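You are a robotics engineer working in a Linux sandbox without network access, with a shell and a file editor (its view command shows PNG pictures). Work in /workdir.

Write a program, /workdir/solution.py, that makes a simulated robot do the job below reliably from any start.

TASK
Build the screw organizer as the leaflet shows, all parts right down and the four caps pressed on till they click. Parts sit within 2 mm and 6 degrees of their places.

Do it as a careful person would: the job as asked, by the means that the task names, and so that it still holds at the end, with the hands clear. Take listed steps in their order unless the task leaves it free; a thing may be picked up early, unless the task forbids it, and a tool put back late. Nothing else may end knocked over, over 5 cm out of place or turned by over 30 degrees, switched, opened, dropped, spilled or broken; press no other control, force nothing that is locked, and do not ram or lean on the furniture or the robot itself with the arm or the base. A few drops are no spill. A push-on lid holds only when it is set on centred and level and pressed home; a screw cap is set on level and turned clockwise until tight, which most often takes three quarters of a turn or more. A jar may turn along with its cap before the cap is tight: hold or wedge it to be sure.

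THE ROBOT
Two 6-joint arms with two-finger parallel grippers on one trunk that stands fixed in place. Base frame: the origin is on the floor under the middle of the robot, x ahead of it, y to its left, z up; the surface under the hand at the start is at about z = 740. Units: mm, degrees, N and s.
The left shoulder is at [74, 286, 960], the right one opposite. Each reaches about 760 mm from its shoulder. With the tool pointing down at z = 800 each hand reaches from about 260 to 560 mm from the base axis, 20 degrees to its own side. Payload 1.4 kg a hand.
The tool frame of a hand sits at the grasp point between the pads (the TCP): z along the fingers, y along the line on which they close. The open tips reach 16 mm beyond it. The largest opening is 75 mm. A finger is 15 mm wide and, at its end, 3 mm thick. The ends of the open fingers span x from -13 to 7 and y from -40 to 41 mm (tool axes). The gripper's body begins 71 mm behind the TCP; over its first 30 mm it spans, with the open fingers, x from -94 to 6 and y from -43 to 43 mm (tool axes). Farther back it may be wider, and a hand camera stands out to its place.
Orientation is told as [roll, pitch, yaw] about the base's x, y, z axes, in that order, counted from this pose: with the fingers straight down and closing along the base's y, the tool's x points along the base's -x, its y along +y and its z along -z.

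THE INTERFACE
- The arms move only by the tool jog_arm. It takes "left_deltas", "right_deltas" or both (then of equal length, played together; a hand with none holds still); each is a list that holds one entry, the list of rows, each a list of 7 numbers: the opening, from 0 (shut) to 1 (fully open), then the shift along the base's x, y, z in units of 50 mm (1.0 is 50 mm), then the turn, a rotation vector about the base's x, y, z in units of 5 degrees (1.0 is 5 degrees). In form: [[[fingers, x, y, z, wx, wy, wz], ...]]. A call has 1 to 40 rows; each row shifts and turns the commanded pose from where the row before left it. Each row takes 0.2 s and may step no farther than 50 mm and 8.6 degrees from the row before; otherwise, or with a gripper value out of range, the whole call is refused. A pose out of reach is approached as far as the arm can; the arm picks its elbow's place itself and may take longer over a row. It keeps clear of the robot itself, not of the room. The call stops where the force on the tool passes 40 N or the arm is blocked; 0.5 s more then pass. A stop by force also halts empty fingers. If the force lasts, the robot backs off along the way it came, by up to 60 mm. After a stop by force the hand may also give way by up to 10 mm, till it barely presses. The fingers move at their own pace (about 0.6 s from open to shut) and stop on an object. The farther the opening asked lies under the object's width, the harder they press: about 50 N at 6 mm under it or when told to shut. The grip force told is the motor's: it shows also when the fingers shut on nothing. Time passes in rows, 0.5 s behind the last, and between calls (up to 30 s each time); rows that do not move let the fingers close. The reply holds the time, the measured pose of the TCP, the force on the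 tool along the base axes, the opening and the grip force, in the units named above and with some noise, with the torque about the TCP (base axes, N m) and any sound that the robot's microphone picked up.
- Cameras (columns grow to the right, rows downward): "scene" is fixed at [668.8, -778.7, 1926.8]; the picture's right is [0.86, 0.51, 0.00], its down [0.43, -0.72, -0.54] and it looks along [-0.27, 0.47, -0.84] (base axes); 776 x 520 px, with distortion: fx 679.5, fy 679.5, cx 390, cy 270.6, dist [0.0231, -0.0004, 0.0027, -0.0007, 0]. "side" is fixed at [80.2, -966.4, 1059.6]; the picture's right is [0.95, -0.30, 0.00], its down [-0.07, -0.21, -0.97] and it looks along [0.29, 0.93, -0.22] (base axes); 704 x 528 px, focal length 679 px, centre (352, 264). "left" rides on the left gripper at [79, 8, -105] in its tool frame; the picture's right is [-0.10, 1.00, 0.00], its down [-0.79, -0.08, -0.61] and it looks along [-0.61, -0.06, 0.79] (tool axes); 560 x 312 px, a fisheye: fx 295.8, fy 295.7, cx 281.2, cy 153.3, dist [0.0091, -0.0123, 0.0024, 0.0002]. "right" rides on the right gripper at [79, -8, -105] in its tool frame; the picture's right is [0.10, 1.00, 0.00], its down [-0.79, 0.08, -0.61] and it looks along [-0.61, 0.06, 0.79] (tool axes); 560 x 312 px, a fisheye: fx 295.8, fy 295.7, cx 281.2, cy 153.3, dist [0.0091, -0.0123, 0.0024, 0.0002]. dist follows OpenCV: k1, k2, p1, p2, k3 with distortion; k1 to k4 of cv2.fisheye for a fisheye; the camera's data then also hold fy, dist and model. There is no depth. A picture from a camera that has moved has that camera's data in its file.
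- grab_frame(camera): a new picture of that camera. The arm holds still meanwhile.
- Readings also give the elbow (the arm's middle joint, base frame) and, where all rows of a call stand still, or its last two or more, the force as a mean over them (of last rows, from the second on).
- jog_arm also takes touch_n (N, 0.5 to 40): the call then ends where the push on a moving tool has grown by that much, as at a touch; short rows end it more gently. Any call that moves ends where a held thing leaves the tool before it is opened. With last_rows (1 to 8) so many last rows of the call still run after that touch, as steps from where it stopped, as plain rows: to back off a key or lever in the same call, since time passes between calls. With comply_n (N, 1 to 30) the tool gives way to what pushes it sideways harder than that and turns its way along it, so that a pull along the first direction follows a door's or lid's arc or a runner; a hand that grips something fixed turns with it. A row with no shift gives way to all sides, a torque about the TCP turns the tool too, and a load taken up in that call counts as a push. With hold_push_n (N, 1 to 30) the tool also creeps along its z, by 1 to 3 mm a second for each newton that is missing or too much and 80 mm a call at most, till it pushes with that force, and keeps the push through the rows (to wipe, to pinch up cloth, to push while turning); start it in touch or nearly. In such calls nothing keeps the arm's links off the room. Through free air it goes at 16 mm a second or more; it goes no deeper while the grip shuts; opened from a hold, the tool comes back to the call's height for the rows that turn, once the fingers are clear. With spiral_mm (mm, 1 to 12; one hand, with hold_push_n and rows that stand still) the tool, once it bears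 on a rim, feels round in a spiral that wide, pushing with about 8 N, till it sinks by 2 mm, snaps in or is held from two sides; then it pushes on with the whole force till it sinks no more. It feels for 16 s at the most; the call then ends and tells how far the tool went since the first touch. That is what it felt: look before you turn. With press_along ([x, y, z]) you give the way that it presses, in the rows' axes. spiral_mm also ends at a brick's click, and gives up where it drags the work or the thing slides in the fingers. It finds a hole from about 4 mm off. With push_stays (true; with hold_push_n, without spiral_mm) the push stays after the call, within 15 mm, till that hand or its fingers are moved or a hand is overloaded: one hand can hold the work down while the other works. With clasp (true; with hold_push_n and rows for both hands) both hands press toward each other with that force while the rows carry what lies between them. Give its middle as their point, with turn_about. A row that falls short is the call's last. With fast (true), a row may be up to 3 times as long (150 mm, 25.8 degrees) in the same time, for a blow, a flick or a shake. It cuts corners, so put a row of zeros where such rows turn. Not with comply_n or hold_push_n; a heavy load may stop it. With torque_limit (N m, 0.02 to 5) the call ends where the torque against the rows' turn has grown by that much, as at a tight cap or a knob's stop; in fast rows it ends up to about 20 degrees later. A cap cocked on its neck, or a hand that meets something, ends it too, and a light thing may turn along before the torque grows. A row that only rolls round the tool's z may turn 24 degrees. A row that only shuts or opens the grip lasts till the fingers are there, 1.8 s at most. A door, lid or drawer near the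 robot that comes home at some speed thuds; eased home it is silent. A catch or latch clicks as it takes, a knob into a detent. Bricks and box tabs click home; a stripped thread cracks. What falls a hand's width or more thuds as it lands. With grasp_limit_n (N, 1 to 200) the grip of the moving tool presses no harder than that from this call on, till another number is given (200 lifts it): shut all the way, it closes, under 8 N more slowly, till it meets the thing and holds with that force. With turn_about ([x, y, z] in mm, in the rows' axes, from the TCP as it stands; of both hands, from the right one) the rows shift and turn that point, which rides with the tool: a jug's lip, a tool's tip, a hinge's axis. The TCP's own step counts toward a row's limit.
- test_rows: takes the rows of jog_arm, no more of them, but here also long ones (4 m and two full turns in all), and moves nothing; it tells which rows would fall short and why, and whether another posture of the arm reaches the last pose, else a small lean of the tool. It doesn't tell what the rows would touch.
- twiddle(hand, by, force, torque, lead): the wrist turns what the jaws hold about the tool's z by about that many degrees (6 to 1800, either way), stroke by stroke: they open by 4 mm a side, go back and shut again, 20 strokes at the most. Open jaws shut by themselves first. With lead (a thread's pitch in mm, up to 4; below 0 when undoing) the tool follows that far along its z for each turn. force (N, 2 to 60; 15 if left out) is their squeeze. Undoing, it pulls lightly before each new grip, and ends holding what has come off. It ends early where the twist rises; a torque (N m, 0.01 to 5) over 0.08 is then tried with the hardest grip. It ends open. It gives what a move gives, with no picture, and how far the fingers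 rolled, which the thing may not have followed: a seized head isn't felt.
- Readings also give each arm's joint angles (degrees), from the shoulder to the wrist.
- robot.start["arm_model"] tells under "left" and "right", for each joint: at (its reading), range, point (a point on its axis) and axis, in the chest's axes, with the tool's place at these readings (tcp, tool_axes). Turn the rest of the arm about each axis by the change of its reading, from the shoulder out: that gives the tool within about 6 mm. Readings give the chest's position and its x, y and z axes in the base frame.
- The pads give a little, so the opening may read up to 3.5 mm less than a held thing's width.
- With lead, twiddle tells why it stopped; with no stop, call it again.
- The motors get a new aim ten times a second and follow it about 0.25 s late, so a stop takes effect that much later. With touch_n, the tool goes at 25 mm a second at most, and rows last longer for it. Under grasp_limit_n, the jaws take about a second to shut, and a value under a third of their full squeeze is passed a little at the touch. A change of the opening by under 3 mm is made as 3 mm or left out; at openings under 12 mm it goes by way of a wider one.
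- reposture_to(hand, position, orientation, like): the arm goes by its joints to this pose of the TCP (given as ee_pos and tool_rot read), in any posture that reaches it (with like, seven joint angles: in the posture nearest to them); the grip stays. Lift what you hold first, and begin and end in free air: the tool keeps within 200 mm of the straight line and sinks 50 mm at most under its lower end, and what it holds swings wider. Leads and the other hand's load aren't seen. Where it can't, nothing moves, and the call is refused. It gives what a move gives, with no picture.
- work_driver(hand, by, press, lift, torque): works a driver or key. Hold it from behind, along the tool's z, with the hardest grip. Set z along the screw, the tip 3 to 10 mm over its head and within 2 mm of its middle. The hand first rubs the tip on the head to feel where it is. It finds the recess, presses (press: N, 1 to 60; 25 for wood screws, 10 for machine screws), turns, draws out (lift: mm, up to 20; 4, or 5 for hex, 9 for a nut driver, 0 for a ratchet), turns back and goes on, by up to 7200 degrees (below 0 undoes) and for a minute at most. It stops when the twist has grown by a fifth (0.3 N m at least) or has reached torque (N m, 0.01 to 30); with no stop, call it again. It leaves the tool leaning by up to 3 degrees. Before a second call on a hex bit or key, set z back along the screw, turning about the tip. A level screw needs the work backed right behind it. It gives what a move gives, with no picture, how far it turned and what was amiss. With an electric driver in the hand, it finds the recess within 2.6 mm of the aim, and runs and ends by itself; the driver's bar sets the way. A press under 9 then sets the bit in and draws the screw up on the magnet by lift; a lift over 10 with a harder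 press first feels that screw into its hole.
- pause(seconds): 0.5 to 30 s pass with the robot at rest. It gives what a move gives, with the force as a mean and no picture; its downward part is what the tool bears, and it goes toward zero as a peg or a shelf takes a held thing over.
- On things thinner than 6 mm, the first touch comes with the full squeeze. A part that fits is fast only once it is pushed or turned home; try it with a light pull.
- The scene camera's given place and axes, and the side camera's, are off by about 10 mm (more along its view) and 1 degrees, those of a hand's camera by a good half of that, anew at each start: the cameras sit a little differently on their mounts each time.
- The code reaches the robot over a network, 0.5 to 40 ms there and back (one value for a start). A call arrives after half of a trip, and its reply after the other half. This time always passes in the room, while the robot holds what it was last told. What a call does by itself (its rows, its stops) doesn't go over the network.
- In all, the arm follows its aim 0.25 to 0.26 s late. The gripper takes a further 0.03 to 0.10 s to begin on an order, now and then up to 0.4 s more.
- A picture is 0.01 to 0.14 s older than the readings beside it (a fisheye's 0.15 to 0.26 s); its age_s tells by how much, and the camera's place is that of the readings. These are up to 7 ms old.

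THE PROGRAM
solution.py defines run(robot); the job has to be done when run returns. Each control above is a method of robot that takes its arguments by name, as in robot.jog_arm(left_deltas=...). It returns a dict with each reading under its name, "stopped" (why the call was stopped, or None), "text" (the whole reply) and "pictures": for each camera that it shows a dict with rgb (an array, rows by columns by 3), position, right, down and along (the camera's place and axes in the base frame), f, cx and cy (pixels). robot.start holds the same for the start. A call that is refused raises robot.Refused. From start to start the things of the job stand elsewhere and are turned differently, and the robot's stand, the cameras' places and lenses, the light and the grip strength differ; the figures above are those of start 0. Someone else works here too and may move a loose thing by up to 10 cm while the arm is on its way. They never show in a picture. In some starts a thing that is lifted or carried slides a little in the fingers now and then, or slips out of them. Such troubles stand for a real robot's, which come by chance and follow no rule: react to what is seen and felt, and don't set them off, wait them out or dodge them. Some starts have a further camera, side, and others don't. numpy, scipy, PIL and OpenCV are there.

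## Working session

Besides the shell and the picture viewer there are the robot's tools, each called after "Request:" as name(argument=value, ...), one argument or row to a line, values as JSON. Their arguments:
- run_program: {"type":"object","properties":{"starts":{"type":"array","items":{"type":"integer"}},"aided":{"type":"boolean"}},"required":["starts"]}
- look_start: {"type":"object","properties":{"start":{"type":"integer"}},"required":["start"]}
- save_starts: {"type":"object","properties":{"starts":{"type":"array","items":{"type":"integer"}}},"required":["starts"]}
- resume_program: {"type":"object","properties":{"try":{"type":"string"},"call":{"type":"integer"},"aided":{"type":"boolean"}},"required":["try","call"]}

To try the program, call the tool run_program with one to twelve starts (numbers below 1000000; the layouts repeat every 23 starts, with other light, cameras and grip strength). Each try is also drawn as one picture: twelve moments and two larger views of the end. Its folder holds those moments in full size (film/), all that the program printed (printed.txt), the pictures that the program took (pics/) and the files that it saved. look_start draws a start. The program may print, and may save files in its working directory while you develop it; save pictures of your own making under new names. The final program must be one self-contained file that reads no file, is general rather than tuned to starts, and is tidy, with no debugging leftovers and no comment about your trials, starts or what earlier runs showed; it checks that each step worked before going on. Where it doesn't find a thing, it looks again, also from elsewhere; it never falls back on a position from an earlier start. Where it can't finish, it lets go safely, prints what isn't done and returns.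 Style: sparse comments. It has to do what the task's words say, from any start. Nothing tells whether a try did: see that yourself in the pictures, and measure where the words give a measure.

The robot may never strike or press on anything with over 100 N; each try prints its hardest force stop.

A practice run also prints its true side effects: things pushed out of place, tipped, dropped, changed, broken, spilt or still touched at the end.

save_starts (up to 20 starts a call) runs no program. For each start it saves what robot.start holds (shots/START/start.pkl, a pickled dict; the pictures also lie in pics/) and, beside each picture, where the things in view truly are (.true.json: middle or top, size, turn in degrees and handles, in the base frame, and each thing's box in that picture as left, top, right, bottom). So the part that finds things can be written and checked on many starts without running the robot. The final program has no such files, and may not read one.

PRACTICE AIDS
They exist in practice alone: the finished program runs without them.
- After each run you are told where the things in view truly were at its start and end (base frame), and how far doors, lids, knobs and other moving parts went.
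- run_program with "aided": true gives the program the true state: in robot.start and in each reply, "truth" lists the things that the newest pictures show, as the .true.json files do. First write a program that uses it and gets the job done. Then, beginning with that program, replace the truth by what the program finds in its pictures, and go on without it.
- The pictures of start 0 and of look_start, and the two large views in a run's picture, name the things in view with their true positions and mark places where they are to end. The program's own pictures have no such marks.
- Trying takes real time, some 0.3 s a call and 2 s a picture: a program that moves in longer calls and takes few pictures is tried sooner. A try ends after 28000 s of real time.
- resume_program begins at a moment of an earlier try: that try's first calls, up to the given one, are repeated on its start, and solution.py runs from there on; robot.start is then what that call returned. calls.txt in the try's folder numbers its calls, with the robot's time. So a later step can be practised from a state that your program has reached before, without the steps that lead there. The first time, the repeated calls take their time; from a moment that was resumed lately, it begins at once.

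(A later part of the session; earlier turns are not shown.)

```bash
cd /workdir; cat src/m_insert.py
```

```text
# ---------------------------------------------------------------- setting a part in

HOVER, DIP, WALL_SLOPE, WALL_OUT = 4, 5, 11, 1.8


class Insertion:
    """Sets the part that an arm holds into a site, watched by its own camera and the other hand's."""

    def __init__(self, handler, planner, arm, site):
        self.handler, self.scene, self.mover, self.arm, self.site = handler, handler.scene, handler.mover, arm, site
        self.part, self.kind = arm.part, arm.part.kind
        reach = planner.place(arm, self.kind, site, self.mover.room(), inv(squared(arm.grip, arm.planned))[None], np.array([arm.width]))
        arm.grip, arm.planned = arm.grip @ inv(reach.twins[0]), arm.planned @ inv(reach.twins[0])
        arm.take(arm.read)
        self.release, self.lean = reach.stances[0]
        note(' STANCE', self.kind.name, reach.stances[0], reach.cost[0].round(1), 'bend', np.round((arm.model.rough(shift(Z, self.kind.rims_at(site)[0] + 8 - self.release) @ reach.poses[0] @ inv(arm.grip) )[2] - KINK) / DEG))
        keys = move(site, self.kind.keys)
        self.mates = [p for key in keys for p in self.scene.parts
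                      if p.kind is self.kind.mate and p.site is not None and norm(p.site[:2, 3] - key[:2]) < 40]
        self.near = self.mates or [p for p in self.scene.parts if p.kind is self.kind is LONG_DIVIDER and p.home and on_base(site)]
        self.rims, self.sloped = self.kind.rims_at(site), self.kind in WALLS and on_base(site)
        self.first = norm(move(self.scene.kit, keys) - arm.chain.root).argmin()
        self.cameras, self.grip, self.entered = [arm], arm.grip, np.zeros(len(keys), bool)

    def goal(self, height):
        """The part's pose at a height over the site, in line with its mates.

        Those that it has entered it draws upright; a wall draws them outward, to pass the dividers' ends.
        """
        T = shift(Z, height) @ self.site
        if self.mates:
            keys, limit = move(T, self.kind.keys), np.where(self.entered, self.kind.mate.play.max(), 4)[:, None]
            off = np.array([move(mate.T @ inv(mate.site), key) for mate, key in zip(self.mates, keys)]) - keys
            outward = WALL_OUT * unit(self.site[:3, 3] * [1, 1, 0]) * (self.sloped and height > EARLY)
            wanted = keys + np.clip(off, -limit, limit) + np.outer(self.entered, outward)
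            swing = np.cross(unit(keys[-1] - keys[0]), unit(wanted[-1] - wanted[0]))
            T = nudge(T, np.r_[(wanted - keys).mean(0) * [1, 1, 0], swing * Z])
        return leaned(self.kind, T, self.lean)

    def crossing(self, rim):
        """The pose at a rim and which keys pass it. A wall goes in by one corner and leans on that post for room."""
        T, keys = self.goal(self.rims[rim]), self.kind.keys
        if not self.sloped:
            return T, np.ones(len(keys), bool)
        k, side = (self.first + rim) % 2, np.sign(keys[self.first, 0])
        slope = turn(Y, side * WALL_SLOPE / norm(keys[1] - keys[0]) / DEG)
        return T @ shift(X, side * (-2, 1)[rim]) @ pose(keys[k]) @ slope @ pose(-keys[k]), np.arange(2) == k

    def tool_for(self, T):
        return T @ inv(self.arm.grip)

    def drift(self):
        """How the keys move for a radian of the shoulder."""
        arm = self.arm
        return slopes(lambda q: move(arm.model.tool(q) @ arm.grip, self.kind.keys).mean(1), arm.q)[:, 1]

    def hover(self, rim, aside):
        """The tool pose from which the shoulder alone dips the keys through a rim, and the errors against it."""
        arm, keys, way = self.arm, self.kind.keys, self.drift()
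        T, passing = self.crossing(rim)
        q = arm.model.solve(self.tool_for(pose(self.site[:3, :2] @ aside) @ T))
        tool = arm.model.tool(q + SHOULDER_JOINT * HOVER / way[2])
        allowed = 0.5 * self.kind.play * np.where(passing, 1, 2.5)[:, None]

        def errors(tools):
            off = move(tools @ arm.grip, keys) - move(tool @ arm.grip, keys)
            level = (off - off[..., 2:] * way / way[2]) @ self.site[:3, :2] / allowed
            return np.concatenate([level.reshape(off.shape[:-2] + (-1,)), off[..., 2] / 2,
                                   gap(tools, tool)[..., 3:] / (1.5 * DEG)], -1)

        return tool, errors

    def offset(self, rim):
        """Where the keys that pass a rim are against it, in the site's axes."""
        T, passing = self.crossing(rim)
        return (move(self.part.T, self.kind.keys) - move(T, self.kind.keys))[passing].mean(0) @ self.site[:3, :3]

    def height(self):
        return (self.kind.foot(self.part.T) - self.kind.foot(self.site))[2, 3]

    def bundle(self, views):
        arm, mates = self.arm, self.near
        tool = views[0].T @ inv(arm.model.mount())
        self.part.T = tool @ arm.grip
        return Bundle([self.part] + mates, [tool[:3, 3]] + [m.kind.foot(m.site)[:3, 3] for m in mates],
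                      [tool @ squared(arm.grip, arm.planned)] + [m.site for m in mates],
                      [spread((0.8, 0.6, 0.8), (0.8, 1, 0.8), tool)] + [m.kind.slack(m.site) for m in mates],
                      views, self.scene.bodies(self.part, *mates))

    def doubt(self, views, rim):
        """How loosely some views would fix the keys against their places, measured by the play."""
        bundle, total = self.bundle(views), []
        cov = bundle.foresee()
        for k, key in enumerate(move(self.part.T, self.kind.keys)):
            K = bundle.change(0, key) - (bundle.change(1 + k, key) if self.mates else 0)
            K = self.site[:3, :3].T @ K[:3] / np.r_[self.kind.play, 1][:, None]
            total.append(np.trace(K @ cov @ K.T))
        return np.sqrt(np.average(total, weights=0.15 + self.crossing(rim)[1]))

    def post_watcher(self, rim):
        """Brings the other hand's camera to where it adds most to what the own one sees."""
        arm, other, (T, passing) = self.arm, self.arm.other, self.crossing(rim)
        keys = move(T, self.kind.keys)[passing]
        spot, nearest = keys.mean(0), 140 + norm(keys - keys.mean(0)).max()
        poses = [shift(Z, HOVER) @ T] + [self.goal(h) for h in (self.release or -self.kind.press, self.release, self.rims[0] + 40)]
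        q = np.vstack([arm.model.rough(self.tool_for(np.array(poses)), LEAST_BEND), arm.q])

        def aim(hand, camera, bodies):
            L = lever(spot, camera[:3, 3])
            hand.lens.T, hand.lens.cov = camera, L @ spread(0.15, 0.1) @ L.T
            hand.lens.blockers = bodies
            return hand.lens

        def cost(q, cameras):
            to = cameras[:, :3, 3] - spot
            return norm(to) / 130 + (unit(to) @ unit(own.eye - spot)) ** 2 + 1.5 * RANDOM.random(len(q))

        own, other.asked = aim(arm, arm.model.tool(q[0]) @ arm.model.mount(), arm.bodies(q[0])), 0
        busy = self.mover.cloud(arm, q)
        bands = [(3, 25), (25, 60)] if self.kind is CAP else [(12, 40), (40, 75)]
        postures, cameras = map(np.concatenate, zip(*(
            self.mover.vantages(other, spot, (nearest, 420), band, cost, 20, busy) for band in bands)))
        doubts = np.array([self.doubt([own, aim(other, camera, arm.bodies(q[0]) + other.bodies(posture))], rim)
                           for posture, camera in zip(postures, cameras)])
        note('  watcher', np.sort(doubts)[::10], len(doubts), 'own', self.doubt([own], rim).round(2))
        arm.take(arm.read)
        if any(self.mover.try_go(other, postures[k]) for k in np.argsort(doubts)[:6]):
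            self.cameras = [arm, other]
        elif len(self.cameras) == 1:
            self.cameras = [arm, *self.scene.mounts]

    def measure(self, afresh=False):
        """Finds the part in the hand and its mates in new pictures; afresh, it may have slid."""
        arm, views = self.arm, self.scene.shoot(*self.cameras)
        if not any(view.placed and view.fisheye for view in views):
            raise Trouble('the kit is not where it was')
        for again, share in ((afresh, 0.45), (True, 0.33)):
            if again:
                self.handler.regrip(arm, views, 1.5, 2.5)
            found, sought = self.bundle(views).fit()
            note('   bundle', found / (sought + 5), gap(inv(arm.tool) @ self.part.T @ inv(arm.planned), np.eye(4)) / np.repeat([1, DEG], 3),
                 *[gap(m.T, m.site) / np.repeat([1, DEG], 3) for m in self.near])
            if found[0] > share * (sought[0] + 5):
                arm.grip = inv(arm.tool) @ self.part.T
                break
        else:
            arm.take(arm.read)
            self.give_up('is not seen in the hand')
        if (found < 0.35 * sought - 10).any():
            self.give_up('has a neighbour out of place')
        if norm(move(arm.grip, self.kind.keys) - move(self.grip, self.kind.keys)).max() > 12:
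            raise Trouble(f'the {self.kind.name} has slid in the hand')

    def line_up(self, rim, aside):
        for look in range(6):
            tool, errors = self.hover(rim, aside)
            note('  lineup', errors(self.arm.tool))
            if look and abs(errors(self.arm.tool)).max() < 0.9 + 0.35 * look:
                return
            far = apart(tool, self.arm.tool)[0] > 4
            if far:
                self.arm.line(tool, 25)
            if not self.arm.trim(errors, 2 if far else 5) and not far:
                return
            self.measure()
        if abs(errors(self.arm.tool)).max() > 7:
            self.give_up('is held up')

    def pass_rim(self, rim):
        """Dips the keys through a rim. Each miss tells where the gap is not, and so where to try next."""
        arm, play = self.arm, self.kind.play
        gaps, odds, aside = RANDOM.standard_t(3, (400, 2)) * 0.4, np.ones(400), np.zeros(2)
        for attempt in range(6):
            self.line_up(rim, aside)
            for deeper in (0, 3):
                arm.dip(-(self.offset(rim)[2] + DIP + deeper) / self.drift()[2], False)
                felt = -self.offset(rim)[2]
                self.measure()
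                note(' DIP', self.kind.name, rim, attempt, 'felt %.1f seen %.1f' % (felt, -self.offset(rim)[2]), self.offset(rim), aside)
                if self.offset(rim)[2] < (-1.4 if self.sloped and rim and deeper else -2.2):
                    self.entered |= self.crossing(rim)[1]
                    return
            odds *= np.where((abs(gaps - self.offset(rim)[:2]) < 0.8 * play).all(1), 0.3, 1)
            likely = (abs(gaps[:, None] - gaps) < 0.6 * play).all(2) @ odds
            aside = gaps[likely.argmax()]
            arm.dip((HOVER - self.offset(rim)[2]) / self.drift()[2], True)
            if attempt == 2:
                self.post_watcher(rim)
                self.measure(True)
        self.give_up('does not go in')

    def give_up(self, reason):
        self.arm.misses += 1
        for part in self.near:
            part.home = False
        raise Trouble(f'the {self.kind.name} {reason}')

    def lower(self, height):
        self.arm.line(self.tool_for(self.goal(height)), 25, False)

    def seat(self):
        """Lowers the part and presses it home, unless the hand has no room to go that far."""
        arm = self.arm
        if self.sloped:
            for _ in range(3):
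                aside = gap(self.goal(self.height()), self.part.T) * [1, 1, 0, 0, 0, 1]
                arm.line(self.tool_for(nudge(shift(Z, 0.5) @ self.part.T, aside)), 25, False)
                self.lower(EARLY)
                self.measure()
                note(' LOWER seen %.1f' % self.height())
                if self.height() < EARLY + 4:
                    break
            else:
                self.give_up('jams between the posts')
        if self.release:
            return
        self.lower(-1.5)
        if self.kind is CAP and self.mates:
            self.handler.bear_down(arm, self.part.T[:3, 3], (6, 13, 19, 24, 28))
            return
        for force in (4, 9, 15):
            if self.height() > 3:
                self.lower(-1.5)
            arm.press(-force * Z, arm.tool[:3, 3])
            felt, f = self.height(), arm.force
            self.measure()
            note(' PRESS', force, 'felt %.1f seen %.1f' % (felt, self.height()), f, False)
            if self.height() < 0.8:
                break
        arm.rest(3)
        if self.height() > 8:
            self.give_up('jams on its way down')

    def run(self):
        arm, part = self.arm, self.part
        part.clicks_before = self.scene.clicks
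        self.mover.come(arm, self.tool_for(self.crossing(0)[0]), Z, 12)
        for rim in range(len(self.rims)):
            if not rim or self.sloped:
                self.post_watcher(rim)
                self.measure(True)
            self.pass_rim(rim)
        with contextlib.suppress(Stopped):
            self.seat()
        part.site = self.site
        self.handler.open(arm)
        self.mover.leave(arm, upward(arm.tool))
        return self.scene.shoot(*self.cameras)
```

```bash
cd /workdir; cat src/h_plan.py
```

```text
# ---------------------------------------------------------------- choosing grasps

NEVER = 1000.0
SPREAD, TIP, HOLDER_OPENING = 16, 16, 52
HANDOVER_COST, EARLY, RACK_LEAN, SLOT_LEAN = 7, 42, 8, 3.5
FAR_X, HAUL, STRIDE = 520, 42, 28

Hold = collections.namedtuple('Hold', 'arm G width')
Start = collections.namedtuple('Start', 'arm G widths cost poses onward')


def opened(width, lean=0):
    return np.minimum(width + SPREAD + 1.6 * abs(lean), FULL_OPEN)


def leaned(kind, T, degrees):
    """A part's pose as the pads may set it askew: a standing panel leans over its lower edge, a lying post swings round."""
    if kind is POST:
        return nudge(T, np.r_[0, 0, 0, degrees * DEG * Z])
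    foot = shift(Z, kind.solid.low[2] * np.sign(T[2, 2]))
    return T @ foot @ turn(X, degrees) @ inv(foot)


def hand_costs(arm, tools, widths, openings, room, lift, aiming=False):
    """What it costs an arm to come to each tool pose from above, to shut on a width and to leave by a lift.

    Where that can't be done, the cost is NEVER and the more the farther it is from possible. For aiming a part
    at a gap, the elbow is to be well bent at the lifted pose, as a nearly straight arm wavers.
    """
    cost = np.full(len(tools), 2 * NEVER)
    i = np.flatnonzero((abs(tools[:, 2, 1]) < 0.42) & (tools[:, 2, 2] < 0.05) & (tools[:, 2, 3] > 5))
    if not len(i):
        return cost
    q, raised = arm.model.rough(tools[i]), arm.model.rough(shift(Z, lift) @ tools[i], LEAST_BEND)
    free = np.minimum(arm.chain.room(q), arm.chain.room(raised))
    usable = np.flatnonzero((free > 2) & (abs(q - raised).max(1) < 60 * DEG))
    for k in batches(usable, 150):
        T = tools[i[k]]
        fingers, hand, limbs = arm.points(q[k], openings[i[k]])
        fingers = np.concatenate([fingers, move(T, finger_points(widths[i[k]]))], 1)
        tight, loose = room.above(fingers, 2), room.above(fingers, 5)
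        body = np.min([room.above(hand, 5), room.above(limbs, 18) - 10, room.ahead(hand)], 0)
        drawn_in = norm(arm.model.tool(raised[k])[:, :3, 3] - lift * Z - T[:, :3, 3])
        straight = np.maximum(45 - ((raised if aiming else q)[k, 2] - KINK) / DEG, 0)
        stretch = (straight / (10 if aiming else 13)) ** 2 + (3 if aiming else 0.3) * np.maximum(drawn_in - 2, 0)
        price = (8 / free[k] + stretch + 1.5 * np.exp(-np.maximum(tight, 0) / 2) + 0.6 * np.exp(-np.maximum(loose, 0) / 3)
                 + 2 * np.exp(-np.maximum(body, 0) / 5) + np.exp(-np.maximum(room.above(hand, 18), 0) / 10)
                 + 0.8 * (1 + T[:, 2, 2]) + 12 * T[:, 2, 1] ** 2)
        lack = np.maximum(0.5 - tight, 3 - body)
        cost[i[k]] = np.where(lack < 0, price, NEVER + lack)
    return cost


class Reach:
    """What each grasp costs one arm with the part at T, or in whichever stance suits that grasp best.

    A stance is a height and a lean, for parts that the arm does not get to otherwise.
    """

    def __init__(self, arm, kind, T, room, top, stances, G, widths, aiming=False):
        costs, poses, least, widths = [], [], 2 * NEVER, np.tile(widths, len(kind.twins))
        for height, lean in stances:
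            forced = max(abs(lean) - (SLOT_LEAN if aiming else RACK_LEAN), 0) * (kind is not POST)
            extra = 0.5 * abs(lean) + 2.5 * forced + 2 * (height > 0)
            poses.append(leaned(kind, shift(Z, height) @ T, lean) @ kind.twins)
            costs.append(np.full((len(kind.twins), len(G)), 2 * NEVER))
            if extra < least - 0.5:
                tools = products(poses[-1], G)
                costs[-1].flat = extra + hand_costs(arm, tools, widths, opened(widths, lean), room, top - height, aiming)
                least = min(least, costs[-1].min() + 1)
        best = np.concatenate(costs).argmin(0)
        self.cost, self.poses = np.concatenate(costs).min(0), np.concatenate(poses)[best]
        self.stances, self.twins = np.array(stances)[best // len(kind.twins)], kind.twins[best % len(kind.twins)]


def leans(height, *degrees):
    return [(height, s * d) for d in degrees for s in SIGNS[not d:]]


def hand_points(width, step):
    """Points on a hand whose fingers are anywhere between holding a width and letting it go."""
    return np.vstack([FINGER[s].skin(step) + s * w / 2 * Y for s in SIGNS for w in (width, opened(width))]
                     + [PALM.skin(3 * step)])


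def room_for_both(A, a_widths, B, b_widths):
    """Millimetres between two hands that hold one part by the grasps A and B, as either comes and goes."""
    gaps, offsets = np.full(len(A), 12.0), inv(A) @ B
    for a, b in set(zip(a_widths, b_widths)):
        tree, i = cKDTree(hand_points(a, 2.5)), np.flatnonzero((a_widths == a) & (b_widths == b))
        for step, own, other in [(16, 0, 0), (5, 0, 0)] + [(7, *pair) for d in (12, 28) for pair in ((0, d), (d, 0))]:
            i, points = i[gaps[i] > 2], hand_points(b, step)
            for k in batches(i, 100):
                moved = move(shift(Z, own) @ offsets[k] @ shift(Z, -other), points)
                gaps[k] = np.minimum(gaps[k], tree.query(moved, distance_upper_bound=12)[0].min(1))
    return gaps


class Planner:
    """Which part goes to which site, by which hands and grasps."""

    def __init__(self, scene, mover):
        self.scene, self.mover = scene, mover

    @staticmethod
    def pick(arm, part, room, *grasps):
        stances = leans(0, 0)
        if part.kind.stock and abs(part.T[2, 2]) > 0.8:
            stances += leans(0, 2, 4, 6, RACK_LEAN, 11, 14)
        elif part.kind is POST and abs(part.T[2, 2]) < 0.3:
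            stances += leans(0, 8, 16, 24, 32, 40)
        return Reach(arm, part.kind, part.T, room, 20, stances, *(grasps or part.kind.grasps[:2]))

    def picks(self, part, room):
        return {arm: self.pick(arm, part, room) for arm in self.scene.arms}

    def enrich(self, part):
        """Breeds new grasps from the best of the usual ones, for a part that those hardly get to."""
        kind, room = part.kind, self.mover.room(part)
        if kind.stock and abs(part.T[2, 2]) > 0.95 or cheapest(self.picks(part, room)) < 2.5:
            return
        for arm in self.scene.arms:
            G, widths, weak = kind.grasps
            cost = self.pick(arm, part, room, G, widths).cost + weak
            for step in (8, 6, 5, 4, 3, 2, 1.5, 1):
                k = np.argsort(cost)[:30]
                if cost[k[0]] > 1.5 * NEVER:
                    break
                noise = RANDOM.normal(size=(16 * len(k), 3)) * np.repeat([0] + [step] * 15, len(k))[:, None]
                k = np.tile(k, 16)
                G, widths, weak = brood = kind.graded(G[k] @ pose(noise * [1, 0, 1], noise * Y * DEG), widths[k])
                cost = self.pick(arm, part, room, G, widths).cost + weak
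                k = RANDOM.permutation(np.flatnonzero(cost < min(cost.min() + 2, NEVER)))[:20]
                kind.grasps = [np.concatenate([old, new[k]]) for old, new in zip(kind.grasps, brood)]

    @staticmethod
    def place(arm, kind, site, room, *grasps):
        stances = leans(0, 0, 2, 4)[:3 if kind is LONG_DIVIDER else 5 if kind.stock else 1]
        if kind in WALLS and on_base(site):
            stances += leans(EARLY, 0, 2, 3.5, 5, 7)
        return Reach(arm, kind, site, room, kind.rims_at(site)[0] + 8, stances, *(grasps or kind.grasps[:2]), True)

    def places(self, kind, site, room):
        return {arm: self.place(arm, kind, site, room) for arm in self.scene.arms}

    @staticmethod
    def _estimate(kind, picks, places):
        weak = kind.grasps[2]
        direct = min((picks[arm].cost + places[arm].cost + weak).min() for arm in picks)
        relayed = min((picks[a].cost + weak).min() + (places[b].cost + weak).min() + HANDOVER_COST * (1 + (a is b))
                      for a in picks for b in places)
        return min(direct, relayed, 100.0)

    def jobs(self, kind, parts, sites):
        """Pairs of part and site, the one to do first at the front."""
        now, bare = [self.picks(part, self.mover.room(part)) for part in parts], self.mover.room(*parts)
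        later = [picks if cheapest(picks) < 6 else self.picks(part, bare) for part, picks in zip(parts, now)]
        places = [self.places(kind, site, bare) for site in sites]
        cost, waiting = (np.array([[self._estimate(kind, a, b) for b in places] for a in picks]) for picks in (later, now))
        cost, blocked, guessed = cost + 0.2 * RANDOM.random(cost.shape), waiting - cost, cost > HANDOVER_COST
        while True:
            pairs = list(zip(*linear_sum_assignment(cost)))
            unsure = [pair for pair in pairs if guessed[pair]]
            if not unsure or cost.size == 1:
                break
            for i, j in unsure:
                cost[i, j], guessed[i, j] = min(self._best_way(kind, starts_of(kind, later[i], places[j]), places[j])[0], 100), False
        pairs.sort(key=lambda p: blocked[p] + 3 * parts[p[0]].fails - 15 * on_base(parts[p[0]].T) - np.sign(sites[p[1]][0, 3]))
        note('costs', kind.name, cost.round(1).tolist(), np.array(pairs).tolist())
        return [(parts[i], sites[j]) for i, j in pairs]

    def holds(self, part, site):
        """The holds by which a part gets to a site, one after the other, with its pose for the first."""
        kind, room = part.kind, self.mover.room(part)
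        places = self.places(kind, site, room)
        if part.held:
            arm, = (arm for arm in self.scene.arms if arm.part is part)
            grasp = inv(squared(arm.grip, arm.planned))[None], np.array([arm.width])
            starts = [Start(arm, *grasp, np.zeros(1), part.T[None],
                            self.place(arm, kind, site, room, *grasp).cost - 5 + 8 * arm.misses)]
        else:
            starts = starts_of(kind, self.picks(part, room), places, 0.5 * part.fails)
        cost, holds, T = self._best_way(kind, starts, places)
        if cost > NEVER / 2:
            raise Trouble(f'no grasp takes the {kind.name} to its place')
        note('holds', kind.name, '%.1f' % cost, [(h.arm.hand, h.G[:3, 3].round().tolist(), h.G[:3, 2].round(2).tolist()) for h in holds])
        return holds, T

    def _best_way(self, kind, starts, places):
        options = []
        for start in starts:
            k = np.argmin(start.cost + start.onward)
            options.append((start.cost[k] + start.onward[k], [Hold(start.arm, start.G[k], start.widths[k])], start.poses[k]))
        for count, start in itertools.product((2, 3, 4), starts):
            arms = ([start.arm, start.arm.other] * 2)[:count]
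            least = start.cost.min() + (places[arms[-1]].cost + kind.grasps[2]).min() + HANDOVER_COST * (count - 1)
            if least < min(min(option[0] for option in options), NEVER / 2):
                options += self._relay(kind, arms, start, places[arms[-1]].cost)
        return min(options, key=lambda option: option[0])

    def _relay(self, kind, arms, start, end_costs, n=2500):
        """A chain of holds by the given arms, grown from random grasps one hand-over at a time."""
        def draw(costs):
            odds = np.exp(-(costs - costs.min()) / 1.5)
            return RANDOM.choice(len(costs), n, p=odds / odds.sum())

        G, widths, weak = kind.grasps
        chain, cost, poses = [(start.G, start.widths)], start.cost, start.poses
        for prices in [weak] * (len(arms) - 2) + [weak + end_costs]:
            i, k = draw(cost), draw(prices)
            chain, poses = [(grasps[i], sizes[i]) for grasps, sizes in chain], poses[i]
            chain.append((kind.twins[RANDOM.integers(len(kind.twins), size=n)] @ G[k], widths[k]))
            gaps = room_for_both(*chain[-2], *chain[-1])
            cost = cost[i] + prices[k] + HANDOVER_COST + np.where(gaps > 3, 8 / gaps.clip(1), NEVER)
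        for i in np.argsort(cost)[:40]:
            holds = [Hold(arm, grasps[i], sizes[i]) for arm, (grasps, sizes) in zip(arms, chain)]
            if cost[i] < NEVER and all(self.meetings(kind, *pair, 1) for pair in zip(holds, holds[1:])):
                return [(cost[i], holds, poses[i])]
        return []

    def meetings(self, kind, giver, taker, count, n=4000):
        """Poses in the air in which one hand can pass a part to the other, the best first."""
        spots = move(inv(self.scene.kit), RANDOM.uniform((300, -130, 870), (500, 130, 1080), (n, 3)))
        T = pose(spots, Rotation.from_quat(RANDOM.normal(size=(n, 4))).as_rotvec())
        ends = [(hold, back) for back in (0, BACK_OFF) for hold in (giver, taker)]
        for hold, back in ends:
            T = T[hold.arm.chain.room(hold.arm.model.rough(T @ hold.G @ shift(Z, -back))) > 5]
            if not len(T):
                return []
        q = [hold.arm.model.rough(T @ hold.G @ shift(Z, -back)) for hold, back in ends]
        free = np.min([hold.arm.chain.room(angles) for (hold, _), angles in zip(ends, q)], 0)
        cost = 15 / free + T[:, 2, 3] / 150 + sum((T @ hold.G @ hold.arm.model.mount())[:, 2, 2] for hold in (giver, taker))
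        found, room = [], self.mover.room()
        for k in np.argsort(cost)[:40]:
            clouds = [hold.arm.points(angles[k], opened(hold.width)) for (hold, _), angles in zip(ends, q)]
            points = np.vstack([np.vstack(cloud) for cloud in clouds] + [move(T[k], kind.solid.skin(8))])
            if (room.above(points, 18) > 20 and room.ahead(np.vstack([c[1] for c in clouds])) > 5
                    and min(distance(clouds[a][2][None], np.vstack(clouds[1 - a]))[0] for a in (0, 1)) > LIMBS_APART
                    and distance(clouds[0][1][None], clouds[1][1])[0] > 20):
                found.append(T[k])
                if len(found) == count:
                    break
        return found

    def poke(self, part, spot, depth):
        """An arm and a tool pose that set the shut fingertips on a spot on top of a part, which may sink by a depth."""
        ways = unit(grid(*[np.linspace(-0.9, 0.9, 13)] * 2, [-1]))
        tools = products(frame(Y, ways, spot - (TIP - 1) * ways), turn(Z, np.arange(0, 360, 30)))
        across = abs(tools[:, :3, 1] @ part.T[:3, 1]) * bool(part.kind.stock)
        options, shut = [], np.zeros(len(tools))
        for arm in self.scene.arms:
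            cost = hand_costs(arm, shift(Z, -depth) @ tools, shut, shut, self.mover.room(part), depth + 20)
            cost += 2 * across + 6 * (1 + tools[:, 2, 2])
            options.append((cost.min(), arm, tools[cost.argmin()]))
        cost, arm, tool = min(options, key=lambda option: option[0])
        if cost > NEVER / 2:
            raise Trouble(f'no finger gets to the top of the {part.kind.name}')
        return arm, tool

    def resting_place(self, arm, n=1500):
        """A tool pose that sets the part in the hand onto a free, low spot."""
        part, room, widths = arm.part, self.mover.room(), np.full(n, arm.width)
        T = turn(Z, RANDOM.uniform(0, 360, n)) @ levelled(part.T, 90)
        T[:, :2, 3] = RANDOM.uniform((-180, -400), (150, 400), (n, 2))
        T[:, 2, 3] -= room.above(move(T, part.solid.skin(8)), 18)
        tools = T @ inv(arm.grip)
        return tools[np.argmin(hand_costs(arm, tools, widths, opened(widths), room, 20) + T[:, 2, 3] / 2)]

    def stray_cap(self, hauling):
        """A cap that lies in the way of hauling the kit, or is within easy reach now, but not once the organizer stands."""
        built = KIT + [Body(kind.solid, site) for kind in ORDER for site in kind.sites]
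        for cap in self.scene.loose:
            if cap.kind is CAP and cap.fails < 3 and apart(cap.T, np.array(CAP.stores))[0].min() > 8:
                later = cheapest(self.picks(cap, self.mover.room_of(built)))
                in_the_way = hauling and on_table(cap) and -140 - HAUL < move(self.scene.slid, cap.T[:3, 3])[0] < 0
                if (later > 6 or in_the_way) and cheapest(self.picks(cap, self.mover.room(cap))) < (20 if in_the_way else min(later - 2, 20)):
                    return cap

    def free_store(self, part):
        """The hole or rack slot that is best to put a part in for later."""
        kind, room, skin = part.kind, self.mover.room(part), part.solid.skin(4)
        upper = skin[skin[:, 2] > kind.solid.low[2] + kind.rims_at(kind.stores[0])[0] - 0.1]
        return min(kind.stores, key=lambda store: cheapest(self.places(kind, store, room))
                   - NEVER * min(room.above(move(store, upper), 2) + 1, 0))

    def haul_grip(self, y, step):
        """An arm and a tool pose to pull the mat a step by the holder at y, or None.

        The wrist bears the less, the more nearly the pull goes along the fingers.
        """
        flip, x, tilt = grid(SIGNS, np.arange(-90, 81, 10), np.arange(30, 61, 5)).T
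        tools = frame(np.outer(flip, Y), turn(Y, -tilt)[:, :3, :3] @ -Z, np.outer(x, X) + y * Y)
        tools[:, 2, 3] = MAT_Z + 2.5 - lowest(FINGER[1], tools)
        strain = norm(np.cross(tools[:, :3, :3] @ (TCP_IN_WRIST + WRIST * Z), rising(step))) / 20
        ends = (tools, self.mover.room()), (pose(1.3 * step) @ tools, self.mover.room_of(list(filter(on_table, self.scene.loose))))
        widths = np.full(len(tools), HOLDER_OPENING)
        options = [(cost, arm, tool) for arm in self.scene.arms for cost, tool in
                   zip(strain + np.max([hand_costs(arm, T, widths, widths, room, 30) for T, room in ends], 0), tools)]
        cost, arm, tool = min(options, key=lambda option: option[0])
        note('  haul grip', cost, arm.hand, tool[:3, 3], tool[:3, 2], arm.model.rough(tool) / DEG)
        return (arm, tool) if cost < 20 else None


def starts_of(kind, picks, places, chance=0):
    """The grasps by which each arm may pick a part, with their costs and those of going on to its site."""
    G, widths, weak = kind.grasps
    return [Start(arm, G, widths, reach.cost + weak + chance * RANDOM.random(len(G)), reach.poses, places[arm].cost)
            for arm, reach in picks.items()]


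def cheapest(reaches):
    return min(reach.cost.min() for reach in reaches.values())
```

```bash
cd /workdir; cat seg.py | head -30; grep -n "===\|TROUBLE\|holds\|costs" runs/027_start204/dev.txt | cut -c1-260 | head -60
```

```text
import sys,re
d,a,b=sys.argv[1],int(sys.argv[2]),int(sys.argv[3]); drop=sys.argv[4].split(',') if len(sys.argv)>4 else ['trim','cam ','lineup']
on=False
for l in open('runs/%s/dev.txt'%d):
    if l.startswith('==='): on=a<=int(l.split()[4])<=b
    if on and not any(k and l.strip().startswith(k) for k in drop): print(re.sub(r' +',' ',l.rstrip()).replace('[ ','[').replace(' ]',']')[:220])
54:=== step 0 call 29 t 83.4 real 505 cpu 90
56:holds cap 20.5 [('right', [14.0, 0.0, 4.0], [-0.97, 0.0, -0.26]), ('left', [-0.0, -4.0, -14.0], [0.0, 0.26, 0.97]), ('right', [0.0, 0.0, 14.0], [0.0, 0.0, -1.0])]
69:holds cap 17.9 [('right', [15.0, -0.0, 1.0], [-0.95, 0.0, -0.3]), ('left', [0.0, 5.0, -13.0], [-0.0, -0.38, 0.92]), ('right', [0.0, 0.0, 14.0], [0.0, 0.0, -1.0])]
82:holds cap 8.9 [('left', [0.0, 6.0, -13.0], [-0.0, -0.39, 0.92]), ('right', [-0.0, 0.0, 14.0], [0.0, 0.0, -1.0])]
89:TROUBLE the right hand has met something
92:=== step 0 call 58 t 155.6 real 659 cpu 103
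94:holds cap 9.0 [('left', [0.0, 6.0, -13.0], [-0.0, -0.39, 0.92]), ('right', [-0.0, 0.0, 14.0], [0.0, 0.0, -1.0])]
110:holds cap -4.3 [('right', [0.0, -0.0, 15.0], [0.0, 0.0, -1.0])]
143:=== step 0 call 97 t 215.5 real 834 cpu 108
145:costs corner post [[0.6, 15.5, 16.0, 0.7], [0.6, 9.0, 9.7, 0.8], [1.7, 9.0, 5.3, 1.2], [5.2, 4.5, 18.3, 10.5]] [[2, 2], [3, 1], [0, 3], [1, 0]]
146:holds corner post 5.1 [('right', [6.0, 0.0, 32.0], [-0.87, 0.0, -0.5])]
164:holds corner post 1.4 [('right', [5.0, -0.0, 30.0], [-0.88, 0.0, -0.48])]
199:=== step 1 call 137 t 273.1 real 1009 cpu 113
201:costs corner post [[1.0, 17.3, 1.4], [0.9, 10.8, 1.3], [5.7, 6.4, 10.3]] [[2, 1], [0, 2], [1, 0]]
202:holds corner post 6.3 [('right', [0.0, 21.0, 35.0], [0.0, -0.85, -0.53])]
214:TROUBLE the right arm was stopped: stopped in row 7 (right hand): the held thing left the tool; the commanded pose is now the measured one
247:=== step 1 call 174 t 341.9 real 1162 cpu 132
249:costs corner post [[0.7, 14.9, 0.6], [0.6, 8.5, 0.6], [100.1, 100.0, 100.1]] [[0, 2], [1, 0], [2, 1]]
250:holds corner post 0.6 [('right', [0.0, -2.0, 15.0], [0.0, 0.26, -0.97])]
264:holds corner post -4.7 [('right', [-0.0, -2.0, 13.0], [0.0, 0.25, -0.97])]
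299:=== step 2 call 210 t 396.4 real 1359 cpu 139
301:costs corner post [[0.7, 8.5], [100.1, 100.0]] [[0, 0], [1, 1]]
302:holds corner post 0.5 [('right', [-2.0, 0.0, 15.0], [0.26, 0.0, -0.97])]
316:holds corner post -4.7 [('right', [-1.0, -0.0, 14.0], [0.26, 0.0, -0.97])]
347:=== step 3 call 243 t 434.1 real 1495 cpu 144
349:costs corner post [[100.1]] [[0, 0]]
350:TROUBLE no grasp takes the corner post to its place
352:=== step 3 call 245 t 434.1 real 1508 cpu 150
354:costs corner post [[100.1]] [[0, 0]]
355:TROUBLE no grasp takes the corner post to its place
357:=== step 3 call 247 t 434.1 real 1524 cpu 156
359:costs corner post [[100.0]] [[0, 0]]
360:TROUBLE no grasp takes the corner post to its place
362:=== step 3 call 249 t 434.1 real 1541 cpu 161
364:costs corner post [[100.0]] [[0, 0]]
365:TROUBLE no grasp takes the corner post to its place
367:=== step 3 call 251 t 434.1 real 1561 cpu 168
369:costs corner post [[100.1]] [[0, 0]]
370:TROUBLE no grasp takes the corner post to its place
372:=== step 3 call 253 t 434.1 real 1582 cpu 175
374:costs corner post [[100.1]] [[0, 0]]
375:TROUBLE no grasp takes the corner post to its place
377:=== step 3 call 255 t 434.1 real 1602 cpu 182
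379:costs corner post [[100.1]] [[0, 0]]
380:TROUBLE no grasp takes the corner post to its place
382:=== step 3 call 257 t 434.1 real 1621 cpu 189
384:costs corner post [[100.2]] [[0, 0]]
385:TROUBLE no grasp takes the corner post to its place
387:=== step 3 call 259 t 434.1 real 1639 cpu 195
389:costs corner post [[100.1]] [[0, 0]]
390:TROUBLE no grasp takes the corner post to its place
392:=== step 3 call 261 t 434.1 real 1658 cpu 202
394:costs corner post [[100.2]] [[0, 0]]
395:TROUBLE no grasp takes the corner post to its place
398:=== end 3 call 264 t 503.1 real 1679 cpu 204
```

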